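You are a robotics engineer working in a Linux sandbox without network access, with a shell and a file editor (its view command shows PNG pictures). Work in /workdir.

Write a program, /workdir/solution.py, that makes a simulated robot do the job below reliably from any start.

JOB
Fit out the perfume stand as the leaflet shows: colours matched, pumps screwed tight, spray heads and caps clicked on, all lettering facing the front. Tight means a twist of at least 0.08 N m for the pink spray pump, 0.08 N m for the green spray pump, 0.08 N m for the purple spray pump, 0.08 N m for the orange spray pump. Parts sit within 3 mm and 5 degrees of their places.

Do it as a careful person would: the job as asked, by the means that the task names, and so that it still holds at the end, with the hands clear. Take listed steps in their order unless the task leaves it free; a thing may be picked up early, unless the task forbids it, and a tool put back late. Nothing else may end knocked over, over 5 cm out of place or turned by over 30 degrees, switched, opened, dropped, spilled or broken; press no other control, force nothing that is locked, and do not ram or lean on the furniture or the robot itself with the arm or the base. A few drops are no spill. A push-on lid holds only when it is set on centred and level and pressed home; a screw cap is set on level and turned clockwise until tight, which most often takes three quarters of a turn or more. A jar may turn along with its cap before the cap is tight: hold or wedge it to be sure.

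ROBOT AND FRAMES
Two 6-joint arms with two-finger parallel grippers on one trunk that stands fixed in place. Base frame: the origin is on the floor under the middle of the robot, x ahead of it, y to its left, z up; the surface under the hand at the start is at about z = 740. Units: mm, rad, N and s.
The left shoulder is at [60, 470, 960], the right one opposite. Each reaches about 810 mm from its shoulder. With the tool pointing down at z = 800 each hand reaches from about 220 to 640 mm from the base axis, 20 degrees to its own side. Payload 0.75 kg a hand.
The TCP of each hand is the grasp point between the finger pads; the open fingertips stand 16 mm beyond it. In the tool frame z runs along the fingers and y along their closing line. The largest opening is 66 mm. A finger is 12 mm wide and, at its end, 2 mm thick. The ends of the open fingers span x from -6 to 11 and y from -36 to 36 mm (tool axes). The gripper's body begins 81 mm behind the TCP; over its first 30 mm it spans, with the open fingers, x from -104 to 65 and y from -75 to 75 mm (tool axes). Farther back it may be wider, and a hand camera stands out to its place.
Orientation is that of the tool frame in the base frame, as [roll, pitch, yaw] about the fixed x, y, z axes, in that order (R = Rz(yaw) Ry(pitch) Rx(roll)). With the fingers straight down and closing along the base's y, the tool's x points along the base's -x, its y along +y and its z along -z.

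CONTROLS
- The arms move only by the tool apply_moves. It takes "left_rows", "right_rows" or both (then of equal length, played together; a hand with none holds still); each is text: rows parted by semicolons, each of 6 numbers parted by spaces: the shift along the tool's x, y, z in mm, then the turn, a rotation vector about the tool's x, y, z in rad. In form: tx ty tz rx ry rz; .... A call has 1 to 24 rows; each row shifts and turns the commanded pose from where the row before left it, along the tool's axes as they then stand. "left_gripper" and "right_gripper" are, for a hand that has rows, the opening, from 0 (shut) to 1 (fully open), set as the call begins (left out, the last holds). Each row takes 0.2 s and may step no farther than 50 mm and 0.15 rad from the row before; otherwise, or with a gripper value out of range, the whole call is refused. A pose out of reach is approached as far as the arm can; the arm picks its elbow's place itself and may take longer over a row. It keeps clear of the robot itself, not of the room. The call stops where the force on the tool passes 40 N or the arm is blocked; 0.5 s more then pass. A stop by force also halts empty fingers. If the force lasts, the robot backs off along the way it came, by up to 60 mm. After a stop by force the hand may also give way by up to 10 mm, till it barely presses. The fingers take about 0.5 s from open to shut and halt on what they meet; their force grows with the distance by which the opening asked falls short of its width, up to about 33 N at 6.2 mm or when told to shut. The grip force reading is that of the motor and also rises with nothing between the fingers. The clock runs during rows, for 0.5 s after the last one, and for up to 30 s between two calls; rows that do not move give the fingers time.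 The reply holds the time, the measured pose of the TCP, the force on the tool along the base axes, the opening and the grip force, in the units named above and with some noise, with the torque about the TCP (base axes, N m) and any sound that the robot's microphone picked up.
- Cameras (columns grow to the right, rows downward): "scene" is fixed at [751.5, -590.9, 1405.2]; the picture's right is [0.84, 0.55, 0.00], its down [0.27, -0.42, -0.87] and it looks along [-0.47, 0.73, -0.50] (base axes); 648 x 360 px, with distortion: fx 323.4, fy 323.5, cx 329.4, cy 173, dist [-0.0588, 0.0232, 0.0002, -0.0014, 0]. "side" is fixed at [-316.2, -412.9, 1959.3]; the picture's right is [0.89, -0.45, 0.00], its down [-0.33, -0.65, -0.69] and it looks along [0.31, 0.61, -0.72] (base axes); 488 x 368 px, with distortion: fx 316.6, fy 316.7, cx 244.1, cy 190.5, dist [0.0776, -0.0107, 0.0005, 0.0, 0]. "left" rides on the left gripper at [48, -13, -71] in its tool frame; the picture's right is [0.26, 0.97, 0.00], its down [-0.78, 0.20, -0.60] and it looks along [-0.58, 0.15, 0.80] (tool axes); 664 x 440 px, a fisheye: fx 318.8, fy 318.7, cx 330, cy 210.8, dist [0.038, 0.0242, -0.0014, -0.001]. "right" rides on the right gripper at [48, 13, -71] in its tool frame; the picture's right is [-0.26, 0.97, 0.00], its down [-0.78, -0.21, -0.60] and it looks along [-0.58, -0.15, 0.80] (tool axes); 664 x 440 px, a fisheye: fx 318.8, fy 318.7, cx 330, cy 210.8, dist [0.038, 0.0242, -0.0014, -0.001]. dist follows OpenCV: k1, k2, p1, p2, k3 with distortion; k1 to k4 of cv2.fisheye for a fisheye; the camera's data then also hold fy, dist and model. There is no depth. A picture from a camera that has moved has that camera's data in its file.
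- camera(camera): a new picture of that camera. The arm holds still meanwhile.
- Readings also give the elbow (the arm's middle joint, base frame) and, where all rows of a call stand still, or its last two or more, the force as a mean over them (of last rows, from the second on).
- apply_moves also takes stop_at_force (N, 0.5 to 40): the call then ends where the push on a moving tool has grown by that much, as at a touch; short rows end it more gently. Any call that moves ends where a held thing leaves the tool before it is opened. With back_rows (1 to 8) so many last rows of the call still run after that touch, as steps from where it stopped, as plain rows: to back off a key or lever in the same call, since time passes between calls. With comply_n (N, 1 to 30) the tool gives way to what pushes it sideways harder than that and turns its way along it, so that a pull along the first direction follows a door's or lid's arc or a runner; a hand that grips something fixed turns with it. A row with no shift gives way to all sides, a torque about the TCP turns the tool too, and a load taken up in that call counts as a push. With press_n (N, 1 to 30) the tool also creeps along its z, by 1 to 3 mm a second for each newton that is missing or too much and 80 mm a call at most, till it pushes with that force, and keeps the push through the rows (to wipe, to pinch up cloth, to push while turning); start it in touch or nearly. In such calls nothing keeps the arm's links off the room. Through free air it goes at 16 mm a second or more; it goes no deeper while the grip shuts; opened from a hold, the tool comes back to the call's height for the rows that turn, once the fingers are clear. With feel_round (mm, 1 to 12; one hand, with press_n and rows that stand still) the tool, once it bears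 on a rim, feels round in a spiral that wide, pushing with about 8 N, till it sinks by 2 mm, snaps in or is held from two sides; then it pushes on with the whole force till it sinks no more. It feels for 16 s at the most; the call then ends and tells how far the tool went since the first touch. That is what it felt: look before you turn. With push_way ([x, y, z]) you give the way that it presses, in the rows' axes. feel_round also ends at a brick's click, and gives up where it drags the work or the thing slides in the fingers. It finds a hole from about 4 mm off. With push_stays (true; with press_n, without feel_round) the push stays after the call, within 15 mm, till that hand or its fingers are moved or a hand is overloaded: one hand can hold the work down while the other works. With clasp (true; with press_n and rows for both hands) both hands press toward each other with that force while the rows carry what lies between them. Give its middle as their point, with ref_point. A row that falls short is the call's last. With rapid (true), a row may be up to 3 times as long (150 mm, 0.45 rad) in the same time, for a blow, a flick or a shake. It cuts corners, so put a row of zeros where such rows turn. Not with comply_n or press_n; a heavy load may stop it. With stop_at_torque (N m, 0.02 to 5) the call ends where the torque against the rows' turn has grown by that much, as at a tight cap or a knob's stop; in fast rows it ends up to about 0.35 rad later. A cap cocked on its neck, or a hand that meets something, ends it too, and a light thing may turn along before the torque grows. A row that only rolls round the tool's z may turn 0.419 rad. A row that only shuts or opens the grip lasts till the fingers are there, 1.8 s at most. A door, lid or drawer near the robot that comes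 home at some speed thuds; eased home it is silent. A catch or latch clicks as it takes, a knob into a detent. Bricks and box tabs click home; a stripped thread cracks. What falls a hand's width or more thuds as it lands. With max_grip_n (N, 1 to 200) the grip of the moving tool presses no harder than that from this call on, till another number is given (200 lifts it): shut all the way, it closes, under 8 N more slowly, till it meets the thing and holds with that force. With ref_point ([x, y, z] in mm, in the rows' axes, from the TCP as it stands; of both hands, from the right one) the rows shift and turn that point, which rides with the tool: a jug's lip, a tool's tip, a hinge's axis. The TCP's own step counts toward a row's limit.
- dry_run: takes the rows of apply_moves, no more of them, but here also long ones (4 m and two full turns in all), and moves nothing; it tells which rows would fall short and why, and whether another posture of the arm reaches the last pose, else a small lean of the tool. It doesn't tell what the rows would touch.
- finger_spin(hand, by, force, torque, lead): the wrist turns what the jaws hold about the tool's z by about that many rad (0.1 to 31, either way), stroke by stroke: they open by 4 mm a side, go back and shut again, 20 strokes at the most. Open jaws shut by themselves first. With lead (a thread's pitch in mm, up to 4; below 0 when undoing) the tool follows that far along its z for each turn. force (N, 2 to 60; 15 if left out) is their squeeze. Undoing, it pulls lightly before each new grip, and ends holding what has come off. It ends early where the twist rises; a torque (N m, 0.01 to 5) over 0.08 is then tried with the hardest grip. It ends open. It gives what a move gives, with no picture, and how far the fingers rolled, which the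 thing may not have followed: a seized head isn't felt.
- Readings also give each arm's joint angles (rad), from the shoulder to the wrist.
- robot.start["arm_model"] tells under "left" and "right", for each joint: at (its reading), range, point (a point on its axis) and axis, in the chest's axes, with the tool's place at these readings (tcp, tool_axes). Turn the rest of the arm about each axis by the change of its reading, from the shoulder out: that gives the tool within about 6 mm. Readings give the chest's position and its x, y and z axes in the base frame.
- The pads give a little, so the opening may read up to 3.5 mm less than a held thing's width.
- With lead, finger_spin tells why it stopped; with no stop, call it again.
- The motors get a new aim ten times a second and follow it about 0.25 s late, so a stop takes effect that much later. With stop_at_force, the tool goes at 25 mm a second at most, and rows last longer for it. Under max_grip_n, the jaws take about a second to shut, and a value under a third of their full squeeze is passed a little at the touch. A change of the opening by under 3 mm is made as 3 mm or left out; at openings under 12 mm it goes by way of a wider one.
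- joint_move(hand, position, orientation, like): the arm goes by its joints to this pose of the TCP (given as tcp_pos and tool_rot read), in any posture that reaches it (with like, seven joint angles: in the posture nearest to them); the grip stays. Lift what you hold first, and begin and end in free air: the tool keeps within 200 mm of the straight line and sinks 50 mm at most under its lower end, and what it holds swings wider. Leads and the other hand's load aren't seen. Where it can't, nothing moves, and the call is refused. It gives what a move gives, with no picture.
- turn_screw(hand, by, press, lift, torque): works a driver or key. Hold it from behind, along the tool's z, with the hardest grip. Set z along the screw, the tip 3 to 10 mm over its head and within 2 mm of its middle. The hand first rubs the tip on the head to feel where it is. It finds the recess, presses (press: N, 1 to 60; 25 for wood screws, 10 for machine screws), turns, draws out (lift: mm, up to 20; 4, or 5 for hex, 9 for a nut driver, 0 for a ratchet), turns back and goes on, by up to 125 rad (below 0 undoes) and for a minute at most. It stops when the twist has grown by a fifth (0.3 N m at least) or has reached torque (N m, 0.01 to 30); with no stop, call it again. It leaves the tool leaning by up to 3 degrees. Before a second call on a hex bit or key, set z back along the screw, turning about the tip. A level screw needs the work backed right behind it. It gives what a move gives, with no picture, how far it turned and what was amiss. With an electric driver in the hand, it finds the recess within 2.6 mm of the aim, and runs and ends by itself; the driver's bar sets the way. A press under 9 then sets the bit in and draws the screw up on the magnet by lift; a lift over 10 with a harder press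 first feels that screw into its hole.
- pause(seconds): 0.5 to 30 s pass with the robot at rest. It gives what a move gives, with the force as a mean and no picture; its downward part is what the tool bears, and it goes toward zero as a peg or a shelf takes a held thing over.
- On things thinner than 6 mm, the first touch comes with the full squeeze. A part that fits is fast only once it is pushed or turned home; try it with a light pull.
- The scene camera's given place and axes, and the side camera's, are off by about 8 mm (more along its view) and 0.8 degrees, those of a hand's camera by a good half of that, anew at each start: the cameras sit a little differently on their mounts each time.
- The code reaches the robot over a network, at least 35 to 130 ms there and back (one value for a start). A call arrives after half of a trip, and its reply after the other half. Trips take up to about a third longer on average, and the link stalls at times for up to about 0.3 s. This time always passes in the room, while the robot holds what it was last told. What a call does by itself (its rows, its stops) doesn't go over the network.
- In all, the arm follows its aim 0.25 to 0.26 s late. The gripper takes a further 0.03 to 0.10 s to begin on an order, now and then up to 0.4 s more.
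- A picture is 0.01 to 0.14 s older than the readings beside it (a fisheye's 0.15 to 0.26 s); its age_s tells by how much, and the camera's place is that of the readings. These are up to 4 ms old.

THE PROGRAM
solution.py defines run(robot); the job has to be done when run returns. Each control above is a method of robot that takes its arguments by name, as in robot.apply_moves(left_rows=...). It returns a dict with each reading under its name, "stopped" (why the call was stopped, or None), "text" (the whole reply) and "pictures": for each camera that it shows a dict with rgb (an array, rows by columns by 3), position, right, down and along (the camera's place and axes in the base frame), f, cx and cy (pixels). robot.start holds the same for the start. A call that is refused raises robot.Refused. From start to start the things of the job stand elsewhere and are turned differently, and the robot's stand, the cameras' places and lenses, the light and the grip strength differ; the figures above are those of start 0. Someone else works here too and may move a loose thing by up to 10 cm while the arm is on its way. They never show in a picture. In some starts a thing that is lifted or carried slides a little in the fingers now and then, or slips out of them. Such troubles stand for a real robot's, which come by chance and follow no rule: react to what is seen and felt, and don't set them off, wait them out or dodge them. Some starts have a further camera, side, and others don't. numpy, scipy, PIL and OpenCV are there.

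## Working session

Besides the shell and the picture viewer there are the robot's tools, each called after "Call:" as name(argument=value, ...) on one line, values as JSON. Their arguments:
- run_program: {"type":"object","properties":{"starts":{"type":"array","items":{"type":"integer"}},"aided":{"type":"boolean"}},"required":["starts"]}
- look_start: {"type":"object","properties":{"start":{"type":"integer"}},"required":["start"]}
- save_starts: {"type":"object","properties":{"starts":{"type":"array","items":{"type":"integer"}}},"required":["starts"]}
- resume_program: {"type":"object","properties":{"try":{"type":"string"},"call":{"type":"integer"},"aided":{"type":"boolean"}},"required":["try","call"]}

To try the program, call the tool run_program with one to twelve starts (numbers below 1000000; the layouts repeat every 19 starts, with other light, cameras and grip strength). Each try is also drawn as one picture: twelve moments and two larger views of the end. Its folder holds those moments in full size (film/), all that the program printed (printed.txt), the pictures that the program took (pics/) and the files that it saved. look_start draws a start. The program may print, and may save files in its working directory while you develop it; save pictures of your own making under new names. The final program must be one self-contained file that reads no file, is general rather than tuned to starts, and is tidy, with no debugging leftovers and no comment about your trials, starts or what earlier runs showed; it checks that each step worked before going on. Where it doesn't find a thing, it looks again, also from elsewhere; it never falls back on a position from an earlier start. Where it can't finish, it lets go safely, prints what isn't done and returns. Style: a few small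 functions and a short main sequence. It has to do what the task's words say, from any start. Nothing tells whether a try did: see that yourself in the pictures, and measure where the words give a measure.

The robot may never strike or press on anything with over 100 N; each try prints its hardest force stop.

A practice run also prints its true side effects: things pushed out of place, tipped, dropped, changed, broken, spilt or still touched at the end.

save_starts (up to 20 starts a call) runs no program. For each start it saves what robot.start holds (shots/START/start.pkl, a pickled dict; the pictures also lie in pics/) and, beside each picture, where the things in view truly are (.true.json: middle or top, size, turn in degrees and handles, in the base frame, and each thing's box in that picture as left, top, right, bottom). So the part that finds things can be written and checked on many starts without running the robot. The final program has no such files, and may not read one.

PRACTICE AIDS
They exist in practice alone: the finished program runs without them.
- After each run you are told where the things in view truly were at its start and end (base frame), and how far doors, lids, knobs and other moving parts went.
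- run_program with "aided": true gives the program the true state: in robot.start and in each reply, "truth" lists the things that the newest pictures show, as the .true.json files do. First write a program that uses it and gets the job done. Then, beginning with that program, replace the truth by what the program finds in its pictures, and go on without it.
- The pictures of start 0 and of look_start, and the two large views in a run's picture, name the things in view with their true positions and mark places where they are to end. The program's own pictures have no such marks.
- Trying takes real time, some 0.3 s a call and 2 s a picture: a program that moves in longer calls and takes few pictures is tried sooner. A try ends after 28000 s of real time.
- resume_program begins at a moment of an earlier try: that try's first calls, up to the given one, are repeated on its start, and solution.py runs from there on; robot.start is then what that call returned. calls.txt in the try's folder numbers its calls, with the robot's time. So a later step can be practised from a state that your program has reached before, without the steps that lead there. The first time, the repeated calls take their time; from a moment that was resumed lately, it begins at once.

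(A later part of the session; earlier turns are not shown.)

```bash
cd /workdir && ls && wc -l src/*.py && ls runs 2>/dev/null | tail -5
```

```text
X_3_left.pkl
X_3_right.pkl
X_4_left.pkl
X_4_right.pkl
__pycache__
allsim.sh
base0.py
base1.py
build.sh
dev.py
dims.py
e.py
e1.py
e2.py
e3.py
e4.py
e5.py
ed.py
env.sh
err.py
exp
fake.py
fingerfit.py
geo.py
kin.py
lay.py
mc.py
mont.py
pics
runs
sfit.pkl
sfit.py
shots
show.py
sim.py
solution.py
src
start0
stat1.py
stat10.py
stat2.py
stat3.py
stat4.py
stat5.py
stat6.py
stat7.py
stat8.py
stat9.py
t1.py
t10.py
t11.py
t12.py
t13.py
t14.py
t15.py
t16.py
t17.py
t18.py
t19.py
t2.py
t20.py
t21.py
t22.py
t23.py
t24.py
t25.py
t26.py
t27.py
t28.py
t29.py
t3.py
t30.py
t31.py
t32.py
t33.py
t34.py
t35.py
t36.py
t37.py
t38.py
t39.py
t4.py
t40.py
t41.py
t42.py
t43.py
t44.py
t45.py
t46.py
t47.py
t48.py
t49.py
t5.py
t50.py
t51.py
t52.py
t53.py
t54.py
t55.py
t56.py
t57.py
t58.py
t59.py
t6.py
t60.py
t61.py
t62.py
t63.py
t64.py
t65.py
t66.py
t67.py
t68.py
t69.py
t7.py
t70.py
t71.py
t72.py
t73.py
t74.py
t75.py
t76.py
t77.py
t78.py
t79.py
t8.py
t80.py
t81.py
t82.py
t83.py
t84.py
t85.py
t86.py
t87.py
t88.py
t89.py
t9.py
t90.py
t91.py
t92.py
t93.py
t94.py
t95.py
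t96.py
top.py
tr.sh
truth.py
v
    83 src/a_geom.py
   196 src/b_arm.py
   169 src/c_view.py
   108 src/d_stand.py
   157 src/e_parts.py
   268 src/f_find.py
   130 src/g_plan.py
   185 src/h_bench.py
   220 src/i_watch.py
   391 src/j_work.py
    51 src/k_main.py
  1958 total
033_start243
033_start244
033_start245
033_start246
033_start262
```

```bash
cd /workdir && cat src/i_*.py src/j_*.py src/k_*.py
```

```text
# ---------------------------------------------------------------- keeping track of the things

def identify(bench, views, parts, low=WORKSPACE[0], high=WORKSPACE[1]):
    """Looks for parts in pictures, and tells which way round they are."""
    known = {None: [solid for solid in bench.fixtures if solid[:, 2].max() > RACK_TOP + 1]}
    for part in bench.parts.values():
        known.setdefault(part.colour, []).extend([] if part in parts else part.solids())
    find_parts(views, parts, known, low, high)
    for part in parts:
        if part.pose is not None:
            turn_right_way(views, part, bench.solids(part))
            part.last, part.inspected = part.pose, False
        note('identify', part.name, None if part.pose is None else (part.pose[:3, 3], part.pose[:3, 2]), part.evidence)


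def search(bench, wanted=None):
    """Looks for each lost part from several sides: where it was last, or by its like, and then all over the table."""
    for part in bench.parts.values():
        if part.pose is None and (part is wanted or not part.searches):
            part.searches += 1
            like = [other.last for other in bench.parts.values() if other.kind == part.kind and other.last is not None]
            centre = np.r_[(np.mean(like or [bench.stand], 0) if part.last is None else part.last)[:2, 3], STAND_TOP]
            views = bench.circle(bench.nearest_arm(centre), centre, np.roll(STATIONS, part.searches + part.mishaps // 2, 0)[[0, 1, 3, 4, 6]])
            identify(bench, views, [part], centre - 160, centre + 160)
            if part.pose is None:
                views += [view for arm in bench.arms for view in bench.overview(arm, 1040 - 13 * (part.searches % 6))]
                identify(bench, views, [part])


def lose(part, why):
    part.pose, part.fitted = None, False
    raise Trouble('the %s %s' % (part.name, why))


def look_at(bench, part, pose):
    """A picture that shows where a pose has a part's mark, as squarely as a hand can manage; or None."""
    points, facing, room, options = carry(pose, part.mark.points), pose[:3, :3] @ part.mark.facing, bench.room(part), []
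    spot = points.mean(0)
    points = np.vstack([spot + 12 * RING[::4], spot + 1.3 * (points[::3] - spot)])
    for bearing, out, up in itertools.product(rad(np.arange(0, 360, 30)), (70, 120, 170), (130, 190)):
        eye = spot + up * Z - out * np.array([np.cos(bearing), np.sin(bearing), 0])
        sharpness = unit(eye - spot) @ facing / norm(eye - spot)
        if sharpness > 0.0012 and room.gap(room.tight, np.eye(4), np.linspace(spot, eye, 30)[1:]) > 0:
            for arm, turn, lean in itertools.product(bench.arms, rad([0, -45, 45]), (0, 20, 40)):
                tool = leaning(arm, eye, lean) @ down(bearing + turn) @ shift(*-arm.mount()[:3, 3])
                if arm.reaches(tool, 0.04) and bench.share_seen(arm, tool, points) == 1:
                    options.append((sharpness * (1 if arm in bench.out else 0.6) - 1e-5 * lean, arm, tool))
    options.sort(key=lambda option: -option[0])
    for arm in dict.fromkeys(arm for _, arm, _ in options):
        view = bench.look(arm, [tool for _, other, tool in options if other is arm])
        if view:
            return view


def inspect(bench, part):
    """Looks at a part from more sides while it is not clear which way round it is."""
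    tried = []
    while not part.inspected:
        rivals = [pose for pose, evidence in zip(part.alike(), part.evidence) if evidence > part.evidence[0] - 0.7]
        untried = [pose for pose in rivals if not any(np.allclose(pose, other, atol=0.1) for other in tried)]
        part.inspected = len(rivals) == 1 or not untried
        if not part.inspected:
            tried.append(untried[0])
            view = look_at(bench, part, untried[0])
            turn_right_way([view] if view else [], part, bench.solids(part))
            note('inspect', part.name, bool(view), part.evidence)


def notice_moves(bench, views):
    """Marks as lost the loose parts in whose places the pictures show nothing."""
    for part in bench.parts.values():
        if part.pose is not None and not part.fitted and part is not bench.held:
            points = part.middle() + 0.6 * (carry(part.pose, part.body[::5]) - part.middle())
            near = [view.past(in_front(view, part, bench.furniture())) for view in views
                    if norm(view.eye[:3, 3] - part.middle()) < 300]
            counts = votes(near, points).sum(1) / len(points)
            if counts[LABEL['wood']] + counts[LABEL['grey']] > 1.5 and counts[LABEL[part.colour]] < 0.02:
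                note('gone', part.name, counts)
                part.pose = None


def locate(bench, part, views):
    """Measures a loose part in close pictures. Tells whether it lies quite otherwise than it seemed to."""
    others = [view.past(in_front(view, part, bench.solids(part))) for view in views]
    pose, hits = refine(others, part, part.pose)
    if part.kind == 'bottle' and pose[2, 2] < 0.5:  # From afar, its label may have been taken for its end.
        fits = [refine(others, part, turned @ shift(z=slide)) for turned in reversals(part, part.pose) for slide in range(-24, 25, 12)]
        pose = max([(pose, 1.1 * hits)] + fits, key=lambda found: found[1])[0]
    note('locate', part.name, pose[:3, 3] - part.pose[:3, 3], np.degrees(turn_of(pose @ inv(part.pose))), resemblance(others, part, pose))
    if resemblance(others, part, pose) < 0.7:
        lose(part, 'is not where it was')
    mistaken = norm(pose[:3, 3] - part.pose[:3, 3]) > 15
    part.pose = part.last = pose
    if mistaken:
        part.evidence, part.inspected = expectation(part), False
    notice_moves(bench, views)
    return turn_right_way(views, part, bench.solids(part)) or mistaken


def measure_hold(bench, views):
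    """Measures how the held part sits between the fingers. Gives how far it has moved there: infinite if it is not found."""
    part, before, downward = bench.held, bench.hold, unit(views[0].arm.tool()[2, :3] * [-1, 0, -1])
    if views[0].opening < part.handle.width - 3 and not bench.slid:
        bench.slid, bench.hold = True, shift(*(part.handle.height / 2 + 2) * downward) @ before
        raise Trouble('the %s has slid to the fingertips' % part.name)
    if bench.slid or part.kind in PLATE_FORMS:  # The camera sees little of the plate, which tells less than the grasp does.
        return 0
    alike = bench.solids(*[other for other in bench.parts.values() if other.colour != part.colour or other is part])
    in_hand = [view.past(alike) for view in views]
    for view in in_hand:
        view.eye = view.arm.mount()
    axes, fits = frame(np.column_stack([np.cross(Y, downward), Y, downward]), (PAD, 0, part.handle.depth)), []
    for drop, tilt in itertools.product((0, 4, 8), rad([0, -12, 12])):
        pose, edges, _ = fit(part_edges(in_hand, part.colour, part.pieces), axes @ frame(tilt * Y, drop * Z) @ inv(axes) @ before,
                             [0.01, 0.04, 0.01, 0.7, 0.4, 2], (10, 6, 4, 2, 2), axes)
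        fits.append((share_found(edges, 15) - 0.1 * bool(fits), pose, in_sight(edges)))
        if fits[0][0] > 0.6:
            break
    share, pose, _ = max(fits, key=lambda found: found[0])
    note('hold', part.name, (inv(axes) @ pose @ inv(before) @ axes)[:3, 3], np.degrees(turn_of(inv(axes) @ pose @ inv(before) @ axes)), np.round([f[0] for f in fits], 2), fits[0][2], views[0].opening)
    bench.hold = pose if share > 0.4 else before
    for view in views:
        view.load = [carry(view.arm.tool(view.joints) @ bench.hold, corners) for corners, _ in part.pieces]
    if share < 0.33 and fits[0][2] > 20:
        return np.inf
    return norm(carry(before, part.corners) - carry(bench.hold, part.corners), axis=1).max()


def stack_of(bench, colour):
    """The parts of a colour that are in the stand, from the bottom up."""
    return [part for part in bench.parts.values() if part.colour == colour and part.fitted]


def stack_edges(bench, views, colour):
    """The outline of a bottle in its pocket and of what is on it, in the frame of the stand."""
    stack = stack_of(bench, colour)
    bottle, pieces = stack[0], [(block(15.9, 15.9, 20, 58.2, 1.3), True)] + (stack[0].pieces[1:] if len(stack) == 1 else [])
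    for part in stack[1:]:
        height = carry(inv(bottle.pose), part.pose[:3, 3])[2]
        pieces = [piece for piece in pieces if piece[0][:, 2].min() < height - 3] + [(c + height * Z, paint) for c, paint in part.top]
    clear = [view.past(view.load + in_front(view, bottle, bench.solids(bench.held, *stack))) for view in views]
    return part_edges(clear, colour, [(carry(POCKET[colour], corners), paint) for corners, paint in pieces])


def fit_stand(bench, views, guess):
    """Fits the stand with its bottles, and then its own edges where those leave them in sight. Gives its pose and the edges."""
    solids = [carry(guess @ inv(bench.stand), solid) if part.fitted else solid
              for part in bench.parts.values() if part is not bench.held for solid in part.solids()]
    own = stand_edges([view.past(solids + view.load) for view in views])
    models = [own] + [stack_edges(bench, views, colour) for colour in COLOURS if stack_of(bench, colour)]
    pose = fit(lambda *trial: [edges for model in models for edges in model(*trial)],
               guess, [0.002, 0.002, 0.04, 4, 4, 1.5], (12, 8, 5, 3))[0]
    return fit(own, pose, [0.002, 0.002, 0.01, 1, 1, 1], (2, 2))[:2]


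def measure_stand(bench, views):
    """Measures the stand in close pictures. Tells whether it is still about where it was."""
    pose, edges = fit_stand(bench, views, bench.stand)
    note('stand', pose[:3, 3] - bench.stand[:3, 3], np.degrees(turn_of(pose @ inv(bench.stand))), share_found(edges), sum(e.free.sum() for e in edges))
    if in_sight(edges) > 40 and share_found(edges) < 0.35:
        find_stand_again(bench)
        return False
    bench.shift_stand(frame(yaw_of(pose) * Z, pose[:3, 3]))
    return True


def find_stand_again(bench):
    """Looks for the stand round its last place. Gives the pictures."""
    centre, arm = bench.stand[:3, 3], next(iter(bench.out))
    views = bench.circle(arm if bench.held else bench.nearest_arm(centre), centre, STATIONS[::2])
    guesses = [bench.stand] + [guess for view in views
                               for guess in stand_guesses(view, centre, 120, yaw_of(bench.stand) + rad(np.arange(-45, 46, 5)))[:3]]
    fits = [fit_stand(bench, views, guess) for guess in guesses]
    pose, edges = max(fits, key=lambda found: sum(marks.hits().sum() for marks in found[1]))
    note('stand again', pose[:3, 3] - centre, share_found(edges))
    if share_found(edges) > 0.4:
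        bench.shift_stand(frame(yaw_of(pose) * Z, pose[:3, 3]))
    return views


def measure_stack(bench, views, colour):
    """Fits a bottle in the stand, with what is on it, to pictures. Tells whether the top part is there, or None if it is hidden."""
    stack = stack_of(bench, colour)
    stand, edges, _ = fit(stack_edges(bench, views, colour), bench.stand, [0.002, 0.002, 0.02, 1.5, 1.5, 1], (8, 6, 4, 3, 2, 2),
                          bench.stand @ POCKET[colour])
    change = stand @ POCKET[colour] @ inv(stack[0].pose)
    top = [marks for marks in edges if marks.points[:, 2].min() > (inv(stand) @ change @ stack[-1].pose)[2, 3] - 0.1]
    note('stack', stack[-1].name, (change @ stack[0].pose - stack[0].pose)[:3, 3], share_found(edges), share_found(top), sum(e.free.sum() for e in top))
    for part in stack if len(views) == 2 else []:
        part.pose = change @ part.pose
    return bool(share_found(top) > 0.25) if in_sight(top) > 12 else None


def confirm_stack(bench, views, colour):
    """Measures a stack. Its top part counts as lost if it is not locked on and further pictures do not show it either."""
    top = stack_of(bench, colour)[-1]
    if measure_stack(bench, views, colour) is False:
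        if not measure_stack(bench, find_stand_again(bench), colour) and (top.kind == 'bottle' or not top.done()):
            lose(top, 'is not in its seat')


def check_plate(bench, plate):
    """The name plate counts as loose again if its lettering is at the back, or if it slopes with one end on the stand."""
    view = look_at(bench, plate, plate.pose)
    views = [view] if view else bench.circle(bench.nearest_arm(plate.middle()), plate.middle(), STATIONS[1::2])
    counts = votes(views, carry(plate.pose, patch(range(-50, 51, 4), (13, 16, 19), 0))).sum(1)
    if counts[LABEL['gold']] + counts[LABEL['wood']] < 0.25 * counts[:-1].sum():
        lose(plate, 'is not in its slot')
    band = patch(range(-50, 51), np.arange(13, 38, 0.5), 0).reshape(101, -1, 3)

    def sharpness(slope):
        profiles = [np.log(view.from_above(carry(plate.pose @ frame(slope * Y), band))[0] + 10).mean(0) for view in views]
        return sum((np.diff(profile, axis=0) ** 2).sum() for profile in profiles)

    slope = max((0, 0.08, -0.08), key=sharpness)
    note('plate', len(views), counts / counts.sum(), [10 * sharpness(s) for s in (0, 0.08, -0.08)])
    plate.pose = plate.pose @ frame(slope * Y, (-75 * slope, 0, 60 * abs(slope)))
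    plate.fitted = not turn_right_way(views, plate, bench.solids(plate)) and not slope


# ---------------------------------------------------------------- carrying parts to their places

# A place: poses that are all the same to a part; how far above them it meets an opening and how far above them that
# guides it; and the forces that push it home. More than one force means that it has to click.
Place = collections.namedtuple('Place', 'poses entry guided forces')
SEATS = {'bottle': (0, 20, 20, [3]), 'pump': (63, 55, 18, [2]), 'head': (77.7, 6.5, 6.5, [9, 14, 19]),
         'cap': (59.9, 32, 13, [9, 14, 19]), 'plate': (-9, 27.7, 0, [3])}
NUDGES = ((0, 0), (0, 0), (0.8, 0.3), (-0.8, -0.3), (1.3, -0.5))
THREAD, PITCH, TIGHT = 3 * np.pi, 3.2, 0.12
PLATE_TIP = rad(11)
BRUSH = 9.0  # The slot lies so near the caps that the usual margin round the hand has to be given up there.


def spun(part, pose, rolls=(0, -10, 10)):
    """The poses that differ from this one only by a turn that does not matter."""
    if part.kind not in ROUND:
        return [pose]
    if abs(pose[2, 2]) > 0.97:
        return [pose @ frame(rad(spin) * Z) for spin in range(0, 360, 15)]
    return [pose @ frame((np.arctan2(-pose[2, 0], pose[2, 1]) + roll) * Z) for roll in rad(rolls)]


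def tipping(side):
    """The name plate goes in corner first. It is held near its upper end, and pivots there until it is level."""
    pivot = shift(side * PLATE_ASIDE, 0, HANDLES['plate'][0].height)
    return pivot @ frame(-side * PLATE_TIP * Y) @ inv(pivot)


def seat_of(bench, part):
    """Where a part belongs: in the stand, or on the bottle of its colour."""
    height, *way = SEATS[part.kind]
    base = bench.stand @ (shift(*SLOT) if part.kind == 'plate' else POCKET[part.colour])
    if part.kind in ROUND and bench.parts['bottle', part.colour].fitted:
        base = bench.parts['bottle', part.colour].pose
< truncated lines 257-350 >
...e)
    bench.held, bench.hold, bench.slid = part, hold_of(arm, part.pose, grasp), False
    bench.rise(arm)


def let_go(bench, arm):
    part = bench.held
    arm.relax()
    bench.held, part.pose = None, part.pose if part.fitted else arm.tool() @ bench.hold
    part.last, part.inspected = part.pose, False
    arm.grip(part.handle.width + (3.6 if part.kind == 'plate' and part.fitted else 2 * part.handle.spare))
    bench.rise(arm, 45)


def lower(bench, arm, place):
    """Lowers the held part into a place and pushes it home. Gives its pose there, or None."""
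    part, pose = bench.held, place.poses[0]
    for _ in range(2):
        tool = shift(z=place.entry + 2) @ pose @ inv(bench.hold)
        bench.move(arm, shift(z=max(bench.clearance(tool, arm.opening, 0) - 10, 25)) @ tool, rest=1)
        if measure_hold(bench, [bench.picture(arm)]) < 3:
            break
    heights, tool = carry(pose, part.corners)[:, 2], pose @ inv(bench.hold)
    tip = carry(bench.hold, part.corners[heights < heights.min() + 0.5].mean(0))
    miss = arm.descend(shift(z=place.entry + 2) @ tool, tip, 1 if place.entry else 3)
    if miss[2] > 7.5 or place.entry and norm(miss[:2]) > 2.5:
        return None
    return slot_in(bench, arm, place) if part.kind == 'plate' and place.entry else press_in(bench, arm, place, tip)


def press_in(bench, arm, place, tip):
    """Goes straight on down. A pump that is nearly home is never drawn back, as it would take its bottle along."""
    pose, forces, clicks, snaps = place.poses[0], place.forces, len(place.forces) > 1, arm.snaps
    tool, last, home = pose @ inv(bench.hold), 4.5 if clicks else 2, 16 if bench.held.kind == 'pump' else 3
    try:
        for height in np.r_[np.arange(place.entry - 5, last + 3, -12), last] if place.entry else []:
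            point = tip if height > place.guided else bench.hold[:3, 3]
            spot = carry(tool if height > place.guided - 6 else arm.tool(), point)
            short = arm.glide(point, np.r_[spot[:2], carry(tool, point)[2] + height])[2]
            if arm.snaps == snaps and short > (4.5 if clicks else 3) and height + short > home:
                forces = []
                break
        for force in forces:
            left = arm.push(tool[2, 3], force)
            if arm.snaps > snaps or not clicks and left < home:
                return pose
            if not -5 < left < 3:
                break
    except Blocked:
        if arm.snaps == snaps:
            raise
    arm.relax()
    return pose if arm.snaps > snaps else None


def slot_in(bench, arm, place):
    """Wags the name plate's low corner down into the slot, feels that it is in, and levels the plate against the slot's end."""
    pose, side = place.poses[0], np.sign(place.poses[0][2, 0])
    tool, grip, ahead = pose @ inv(bench.hold), bench.held.handle.depth * Z, -side * unit(pose[:3, 0] * [1, 1, 0])
    path = arm.straight(shift(*(place.entry - 13) * Z + ahead) @ tool, 1)
    path[:, 5] += 0.016 * np.arcsin(np.sin(np.linspace(0, 4 * np.pi, len(path) + 1)[1:]))
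    arm.follow(path)
    note('wagged', carry(arm.tool(), grip) - carry(tool, grip))
    twists = [arm.roll(angle, 0.025) for angle in (0.04, -0.08, 0.04)]
    note('twists', twists)
    if twists[0] - twists[1] < 0.17:
        pivot, sunk = shift(*grip), max(place.entry - arm.tool()[2, 3] + tool[2, 3], 0)
        bench.hold = pivot @ frame(side * sunk / (60 + PLATE_ASIDE) * bench.hold[:3, 1]) @ inv(pivot) @ bench.hold
        return None
    with contextlib.suppress(Blocked):  # A stiff, outstretched arm is stopped by the slot's end.
        arm.glide(grip, carry(tool, grip) + 11 * Z + 5 * ahead)
        if any(arm.glide(grip, carry(tool, grip) + 3 * Z + press * ahead)[2] < 4.5 for press in (4, 7)):
            arm.push(tool[2, 3], place.forces[0])
    bench.hold = inv(arm.tool()) @ pose @ inv(tipping(side))
    return arm.tool() @ bench.hold


def aim_off(part, tool, attempt):
    """How far to aim beside a seat. The camera sees a held head or cap a little too near, the more so from the side."""
    across = unit(tool[:3, 1] * [1, 1, 0])
    nearer = (0.4 + 1.4 * max(-tool[2, 0], 0)) * (part.kind in ('head', 'cap'))
    return np.add(NUDGES[attempt], (nearer, 0)) @ [np.cross(Z, across), across]


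def seat(bench, arm, place):
    """Puts the held part into its seat, measuring the two afresh before each attempt."""
    part = bench.held
    for attempt in range(len(NUDGES)):
        before, tool = seat_of(bench, part).poses[0], place.poses[0] @ inv(bench.hold)
        views = bench.look_along(arm, shift(z=0.3 * place.entry) @ tool)
        if measure_hold(bench, views) == np.inf and attempt:
            break
        steady = measure_stand(bench, views)
        if steady and part.kind in ROUND:
            confirm_stack(bench, views, part.colour)
        place = place._replace(poses=[seat_of(bench, part).poses[0] @ inv(before) @ place.poses[0]])
        if not steady:
            continue
        nudge = aim_off(part, tool, attempt)
        pose = lower(bench, arm, place._replace(poses=[shift(*nudge) @ place.poses[0]]))
        if pose is not None:
            part.pose, part.fitted, part.turned, part.tight = shift(*-nudge) @ pose, True, 0.0, False
            return let_go(bench, arm)
        arm.relax()
        bench.rise(arm)
    raise Trouble('the %s does not go into its seat' % part.name)


def set_down(bench, arm, place):
    """Sets the held part down at a rest. After several upsets, it is let go wherever it comes to bear on the table."""
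    if lower(bench, arm, place) is None:
        if place.entry or bench.upsets < 2 and arm.tool()[2, 3] > (place.poses[0] @ inv(bench.hold))[2, 3] + 8:
            raise Trouble('the %s does not go into its rest' % bench.held.name)
    let_go(bench, arm)


def transfer(bench, part):
    """Carries a part to its seat, or to a rest from which it gets there more easily."""
    inspect(bench, part)
    arm, grasp, place = plan(bench, part)
    final = any(np.allclose(place.poses[0], pose) for pose in seat_of(bench, part).poses)
    note('TRANSFER', part.name, arm.side, 'lean', np.degrees(np.arccos(-np.array([(p @ grasp)[2, 2] for p in (part.pose, place.poses[0])]).clip(-1, 1))), final, place.poses[0][:3, 3])
    if not final:
        pick(bench, arm, part, grasp)
        set_down(bench, arm, place)
    elif bench.ready_for(part):
        pick(bench, arm, part, grasp)
        seat(bench, arm, place)
        check_seat(bench, arm, part)


def hand_over(bench, giver, taker):
    """The taker grips the faces of the slab that the giver holds by its edges. Only the hand that then has it stays out."""
    part, handle = bench.held, HANDLES['plate'][0]
    meeting = frame(np.pi * (giver.sign < 0) * Z, (330, 0, 980)) @ frame(-np.pi / 4 * X)
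    bench.move(giver, meeting @ inv(bench.hold), rest=2)
    pose = giver.tool() @ bench.hold @ PLATE_IN_SLAB
    grasps, extras = grasps_of('plate', handle)
    gaps = norm((pose @ grasps - giver.tool())[:, :3, 3], axis=1)
    grasp = grasps[np.argmin(10 * extras + abs(taker.solve(pose @ grasps)[:, 5]) - gaps / 30)]
    bench.out.add(taker)
    with contextlib.suppress(Trouble):
        taker.grip(20)
        taker.follow(route(taker, pose @ grasp @ shift(z=-50), bench.room(), OPEN))
        taker.line(pose @ grasp, 5)
        note('meet', (inv(pose @ grasp) @ taker.tool())[:3, 3], np.degrees(turn_of(inv(pose @ grasp) @ taker.tool())))
        DBG.append(View(taker).index)
        taker.grip(0, 6, max_grip_n=handle.force)
    note('taken', taker.opening, giver.opening, taker.reply[taker.side + '_contact_force'])
    free = giver if 0.5 < taker.opening < 4.5 else taker
    if free is giver:
        part.take_form('plate')
        part.handle, bench.hold = handle, hold_of(taker, pose, grasp)
    free.grip(36)
    free.line(free.tool() @ shift(z=-50))
    bench.park(free)
    if free is taker:
        raise Trouble('the name plate was not passed on')


def stand_up(bench, slab):
    """Gets a name plate that has fallen flat to stand on its edge."""
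    inspect(bench, slab)
    giver, grasp, _ = plan(bench, slab)
    taker = next(arm for arm in bench.arms if arm is not giver)
    note('STANDUP', giver.side, slab.pose[:3, 3], np.degrees(yaw_of(slab.pose)), np.degrees(slab.pose[2, :2]), slab.evidence)
    pick(bench, giver, slab, grasp)
    hand_over(bench, giver, taker)
    put_aside(bench, taker)


def upright_grasp(bench, pump):
    """The arm and the tool pose that are most in line with a pump, with the wrist wound back. Mishaps bend the elbow more."""
    spot = carry(pump.pose, pump.handle.height * Z)
    for lean in range(15):
        for arm in sorted(bench.arms, key=lambda arm: norm(arm.shoulder - spot) - 100 * (arm in bench.out)):
            joints = arm.solve(leaning(arm, spot, lean) @ down() @ shift(z=-pump.handle.depth))
            tool = arm.tool(np.r_[joints[:5], -2.7])
            if arm.reaches(tool, 0.1) and arm.reaches(shift(z=45) @ tool) and joints[2] > 0.52 + 0.07 * min(pump.mishaps, 3):
                note('SCREW', pump.name, arm.side, lean)
                return arm, tool
    raise Trouble('no hand can turn the ' + pump.name)


def stroke(arm, pump):
    """Turns a pump on with the hardest grip, following its thread. Gives the angle, and the mean twist near its end."""
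    angle = np.clip(THREAD + 0.55 - pump.turned if pump.turned < THREAD else 0.7 * (pump.turned - THREAD), 0.55, 5.3)
    sink = np.clip(THREAD - pump.turned, 0, angle) * PITCH / 2 / np.pi
    squeeze(arm, pump, 200)
    begun = arm.joints[5]
    try:
        return angle, np.mean([arm.roll(angle - 0.34, 0.23, sink), arm.roll(0.17, 0.1), arm.roll(0.17, 0.1)])
    finally:
        share = (arm.joints[5] - begun) / angle
        pump.turned, pump.pose = pump.turned + share * angle, shift(z=-share * sink) @ pump.pose


def screw(bench, pump):
    """Turns a pump clockwise, stroke by stroke, until the fingers slip on it at their hardest grip."""
    arm, tool = upright_grasp(bench, pump)
    grasp = shift(*-pump.pose[:3, 3]) @ tool @ shift(-PAD * (THREAD < pump.turned < THREAD + 1.5))
    views = bench.look_along(arm, tool @ frame(2.7 * Z))
    if not measure_stand(bench, views):
        raise Trouble('the stand has been moved')
    confirm_stack(bench, views, pump.colour)
    reach_round(bench, arm, shift(*pump.pose[:3, 3]) @ grasp, pump)
    while True:
        angle, twist = stroke(arm, pump)
        tool = shift(*pump.pose[:3, 3]) @ grasp
        note('stroke', np.degrees(pump.turned), twist, arm.opening, arm.tool()[:3, 3] - tool[:3, 3], arm.reply['text'].partition('heard')[2])
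        pump.tight = pump.turned > THREAD and twist > TIGHT
        arm.grip(31)
        if pump.turned > THREAD:
            return bench.rise(arm, 45)
        arm.roll(-angle, 0.41)
        if norm(arm.tool()[:3, 3] - tool[:3, 3]) > 1.5:
            bench.rise(arm)
            reach_round(bench, arm, tool, pump)


def check_seat(bench, arm, part):
    """Looks at a part that has gone in without a click. A bottle with its label the wrong way counts as loose again."""
    if part.kind == 'plate':
        check_plate(bench, part)
    if part.kind == 'bottle':
        views = [bench.picture(arm)]
        if not measure_stack(bench, views, part.colour):
            views = bench.look_along(arm, shift(z=-30) @ arm.tool())
            measure_stand(bench, views)
            confirm_stack(bench, views, part.colour)
        turn_right_way(views, part, bench.solids(part))
        inspect(bench, part)
        part.fitted = part.pose[:3, 1] @ bench.stand[:3, 1] > 0.9


def put_aside(bench, arm):
    """Sets the held part down nearby. If it has slid deep between the fingers, their tips may come down first."""
    part, room, chance = bench.held, bench.room(), np.random.default_rng(bench.upsets)
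    rests = rests_for(bench, part, room)
    for slid in (0, 5, 10, 20):
        grasp = inv(shift(z=slid) @ bench.hold)[None]
        options = [(cost + norm(pose[:3, 3] - arm.tool()[:3, 3]) / 200 + (bench.upsets - 1) * chance.uniform(), place._replace(poses=[pose]))
                   for place in rests
                   for pose, cost in zip(place.poses, place_costs([arm], part, part.handle, grasp, place, room)[0, 0]) if cost < np.inf]
        if options:
            return set_down(bench, arm, min(options, key=lambda option: option[0])[1])
    raise Trouble('there is no place to set the %s down' % part.name)


def recover(bench):
    """Frees the hand after a mishap: it rises clear, and sets down what it still holds, which then has to be found anew."""
    for arm in list(bench.out) if bench.upsets else []:
        part = bench.held
        arm.relax()
        arm.grip(0 if part else arm.opening + 10, 5)
        if part and arm.opening < min(part.handle.width / 2, 2.5):
            part.pose, part.last, bench.held = None, arm.tool() @ bench.hold, None
        bench.rise(arm, np.clip(920 - arm.tool()[2, 3], 0, 30))
        if bench.held:
            put_aside(bench, arm)
            part.pose = None
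    bench.upsets = 0


# ---------------------------------------------------------------- the job

def next_part(bench):
    """The part to work on, in the leaflet's order. One that gives trouble waits for the others of its kind.

    A pump that lies on its side is first laid in the open, while the empty stand leaves the hands more room.
    """
    left = [part for part in bench.parts.values() if not part.done() and part.mishaps < 8 and part.moves < 18]
    for part in left:
        if part.kind == 'pump' and part.moves == part.mishaps < 3 and part.pose is not None and part.pose[2, 2] < 0.5:
            return part
    return min(filter(bench.ready_for, left), key=lambda part: (STEPS.index(part.kind), part.mishaps // 2), default=None)


def work_on(bench, part):
    recover(bench)
    search(bench, part)
    if part.pose is None:
        raise Trouble('the %s is not to be seen' % part.name)
    (screw if part.fitted else stand_up if part.kind == 'slab' else transfer)(bench, part)


def withdraw(bench):
    recover(bench)
    for arm in bench.arms:
        bench.park(arm)


def attempt(bench, step, *arguments):
    """Does a step, and tells whether it worked."""
    try:
        step(bench, *arguments)
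        return True
    except (Trouble, bench.arms[0].robot.Refused, ValueError, IndexError, cv2.error) as trouble:
        note('TROUBLE', trouble, '' if isinstance(trouble, Trouble) else traceback.format_exc())
        print(trouble)
        bench.upsets += 1
        return False


def run(robot):
    bench = Bench(robot)
    surveyed = any(attempt(bench, survey) for _ in range(2))
    while surveyed and next_part(bench):
        part = next_part(bench)
        part.moves += 1
        part.mishaps += not attempt(bench, work_on, part)
    any(attempt(bench, withdraw) for _ in range(3))
    print('Not done:', ', '.join(part.name for part in bench.parts.values() if not part.done()) or 'nothing')
```

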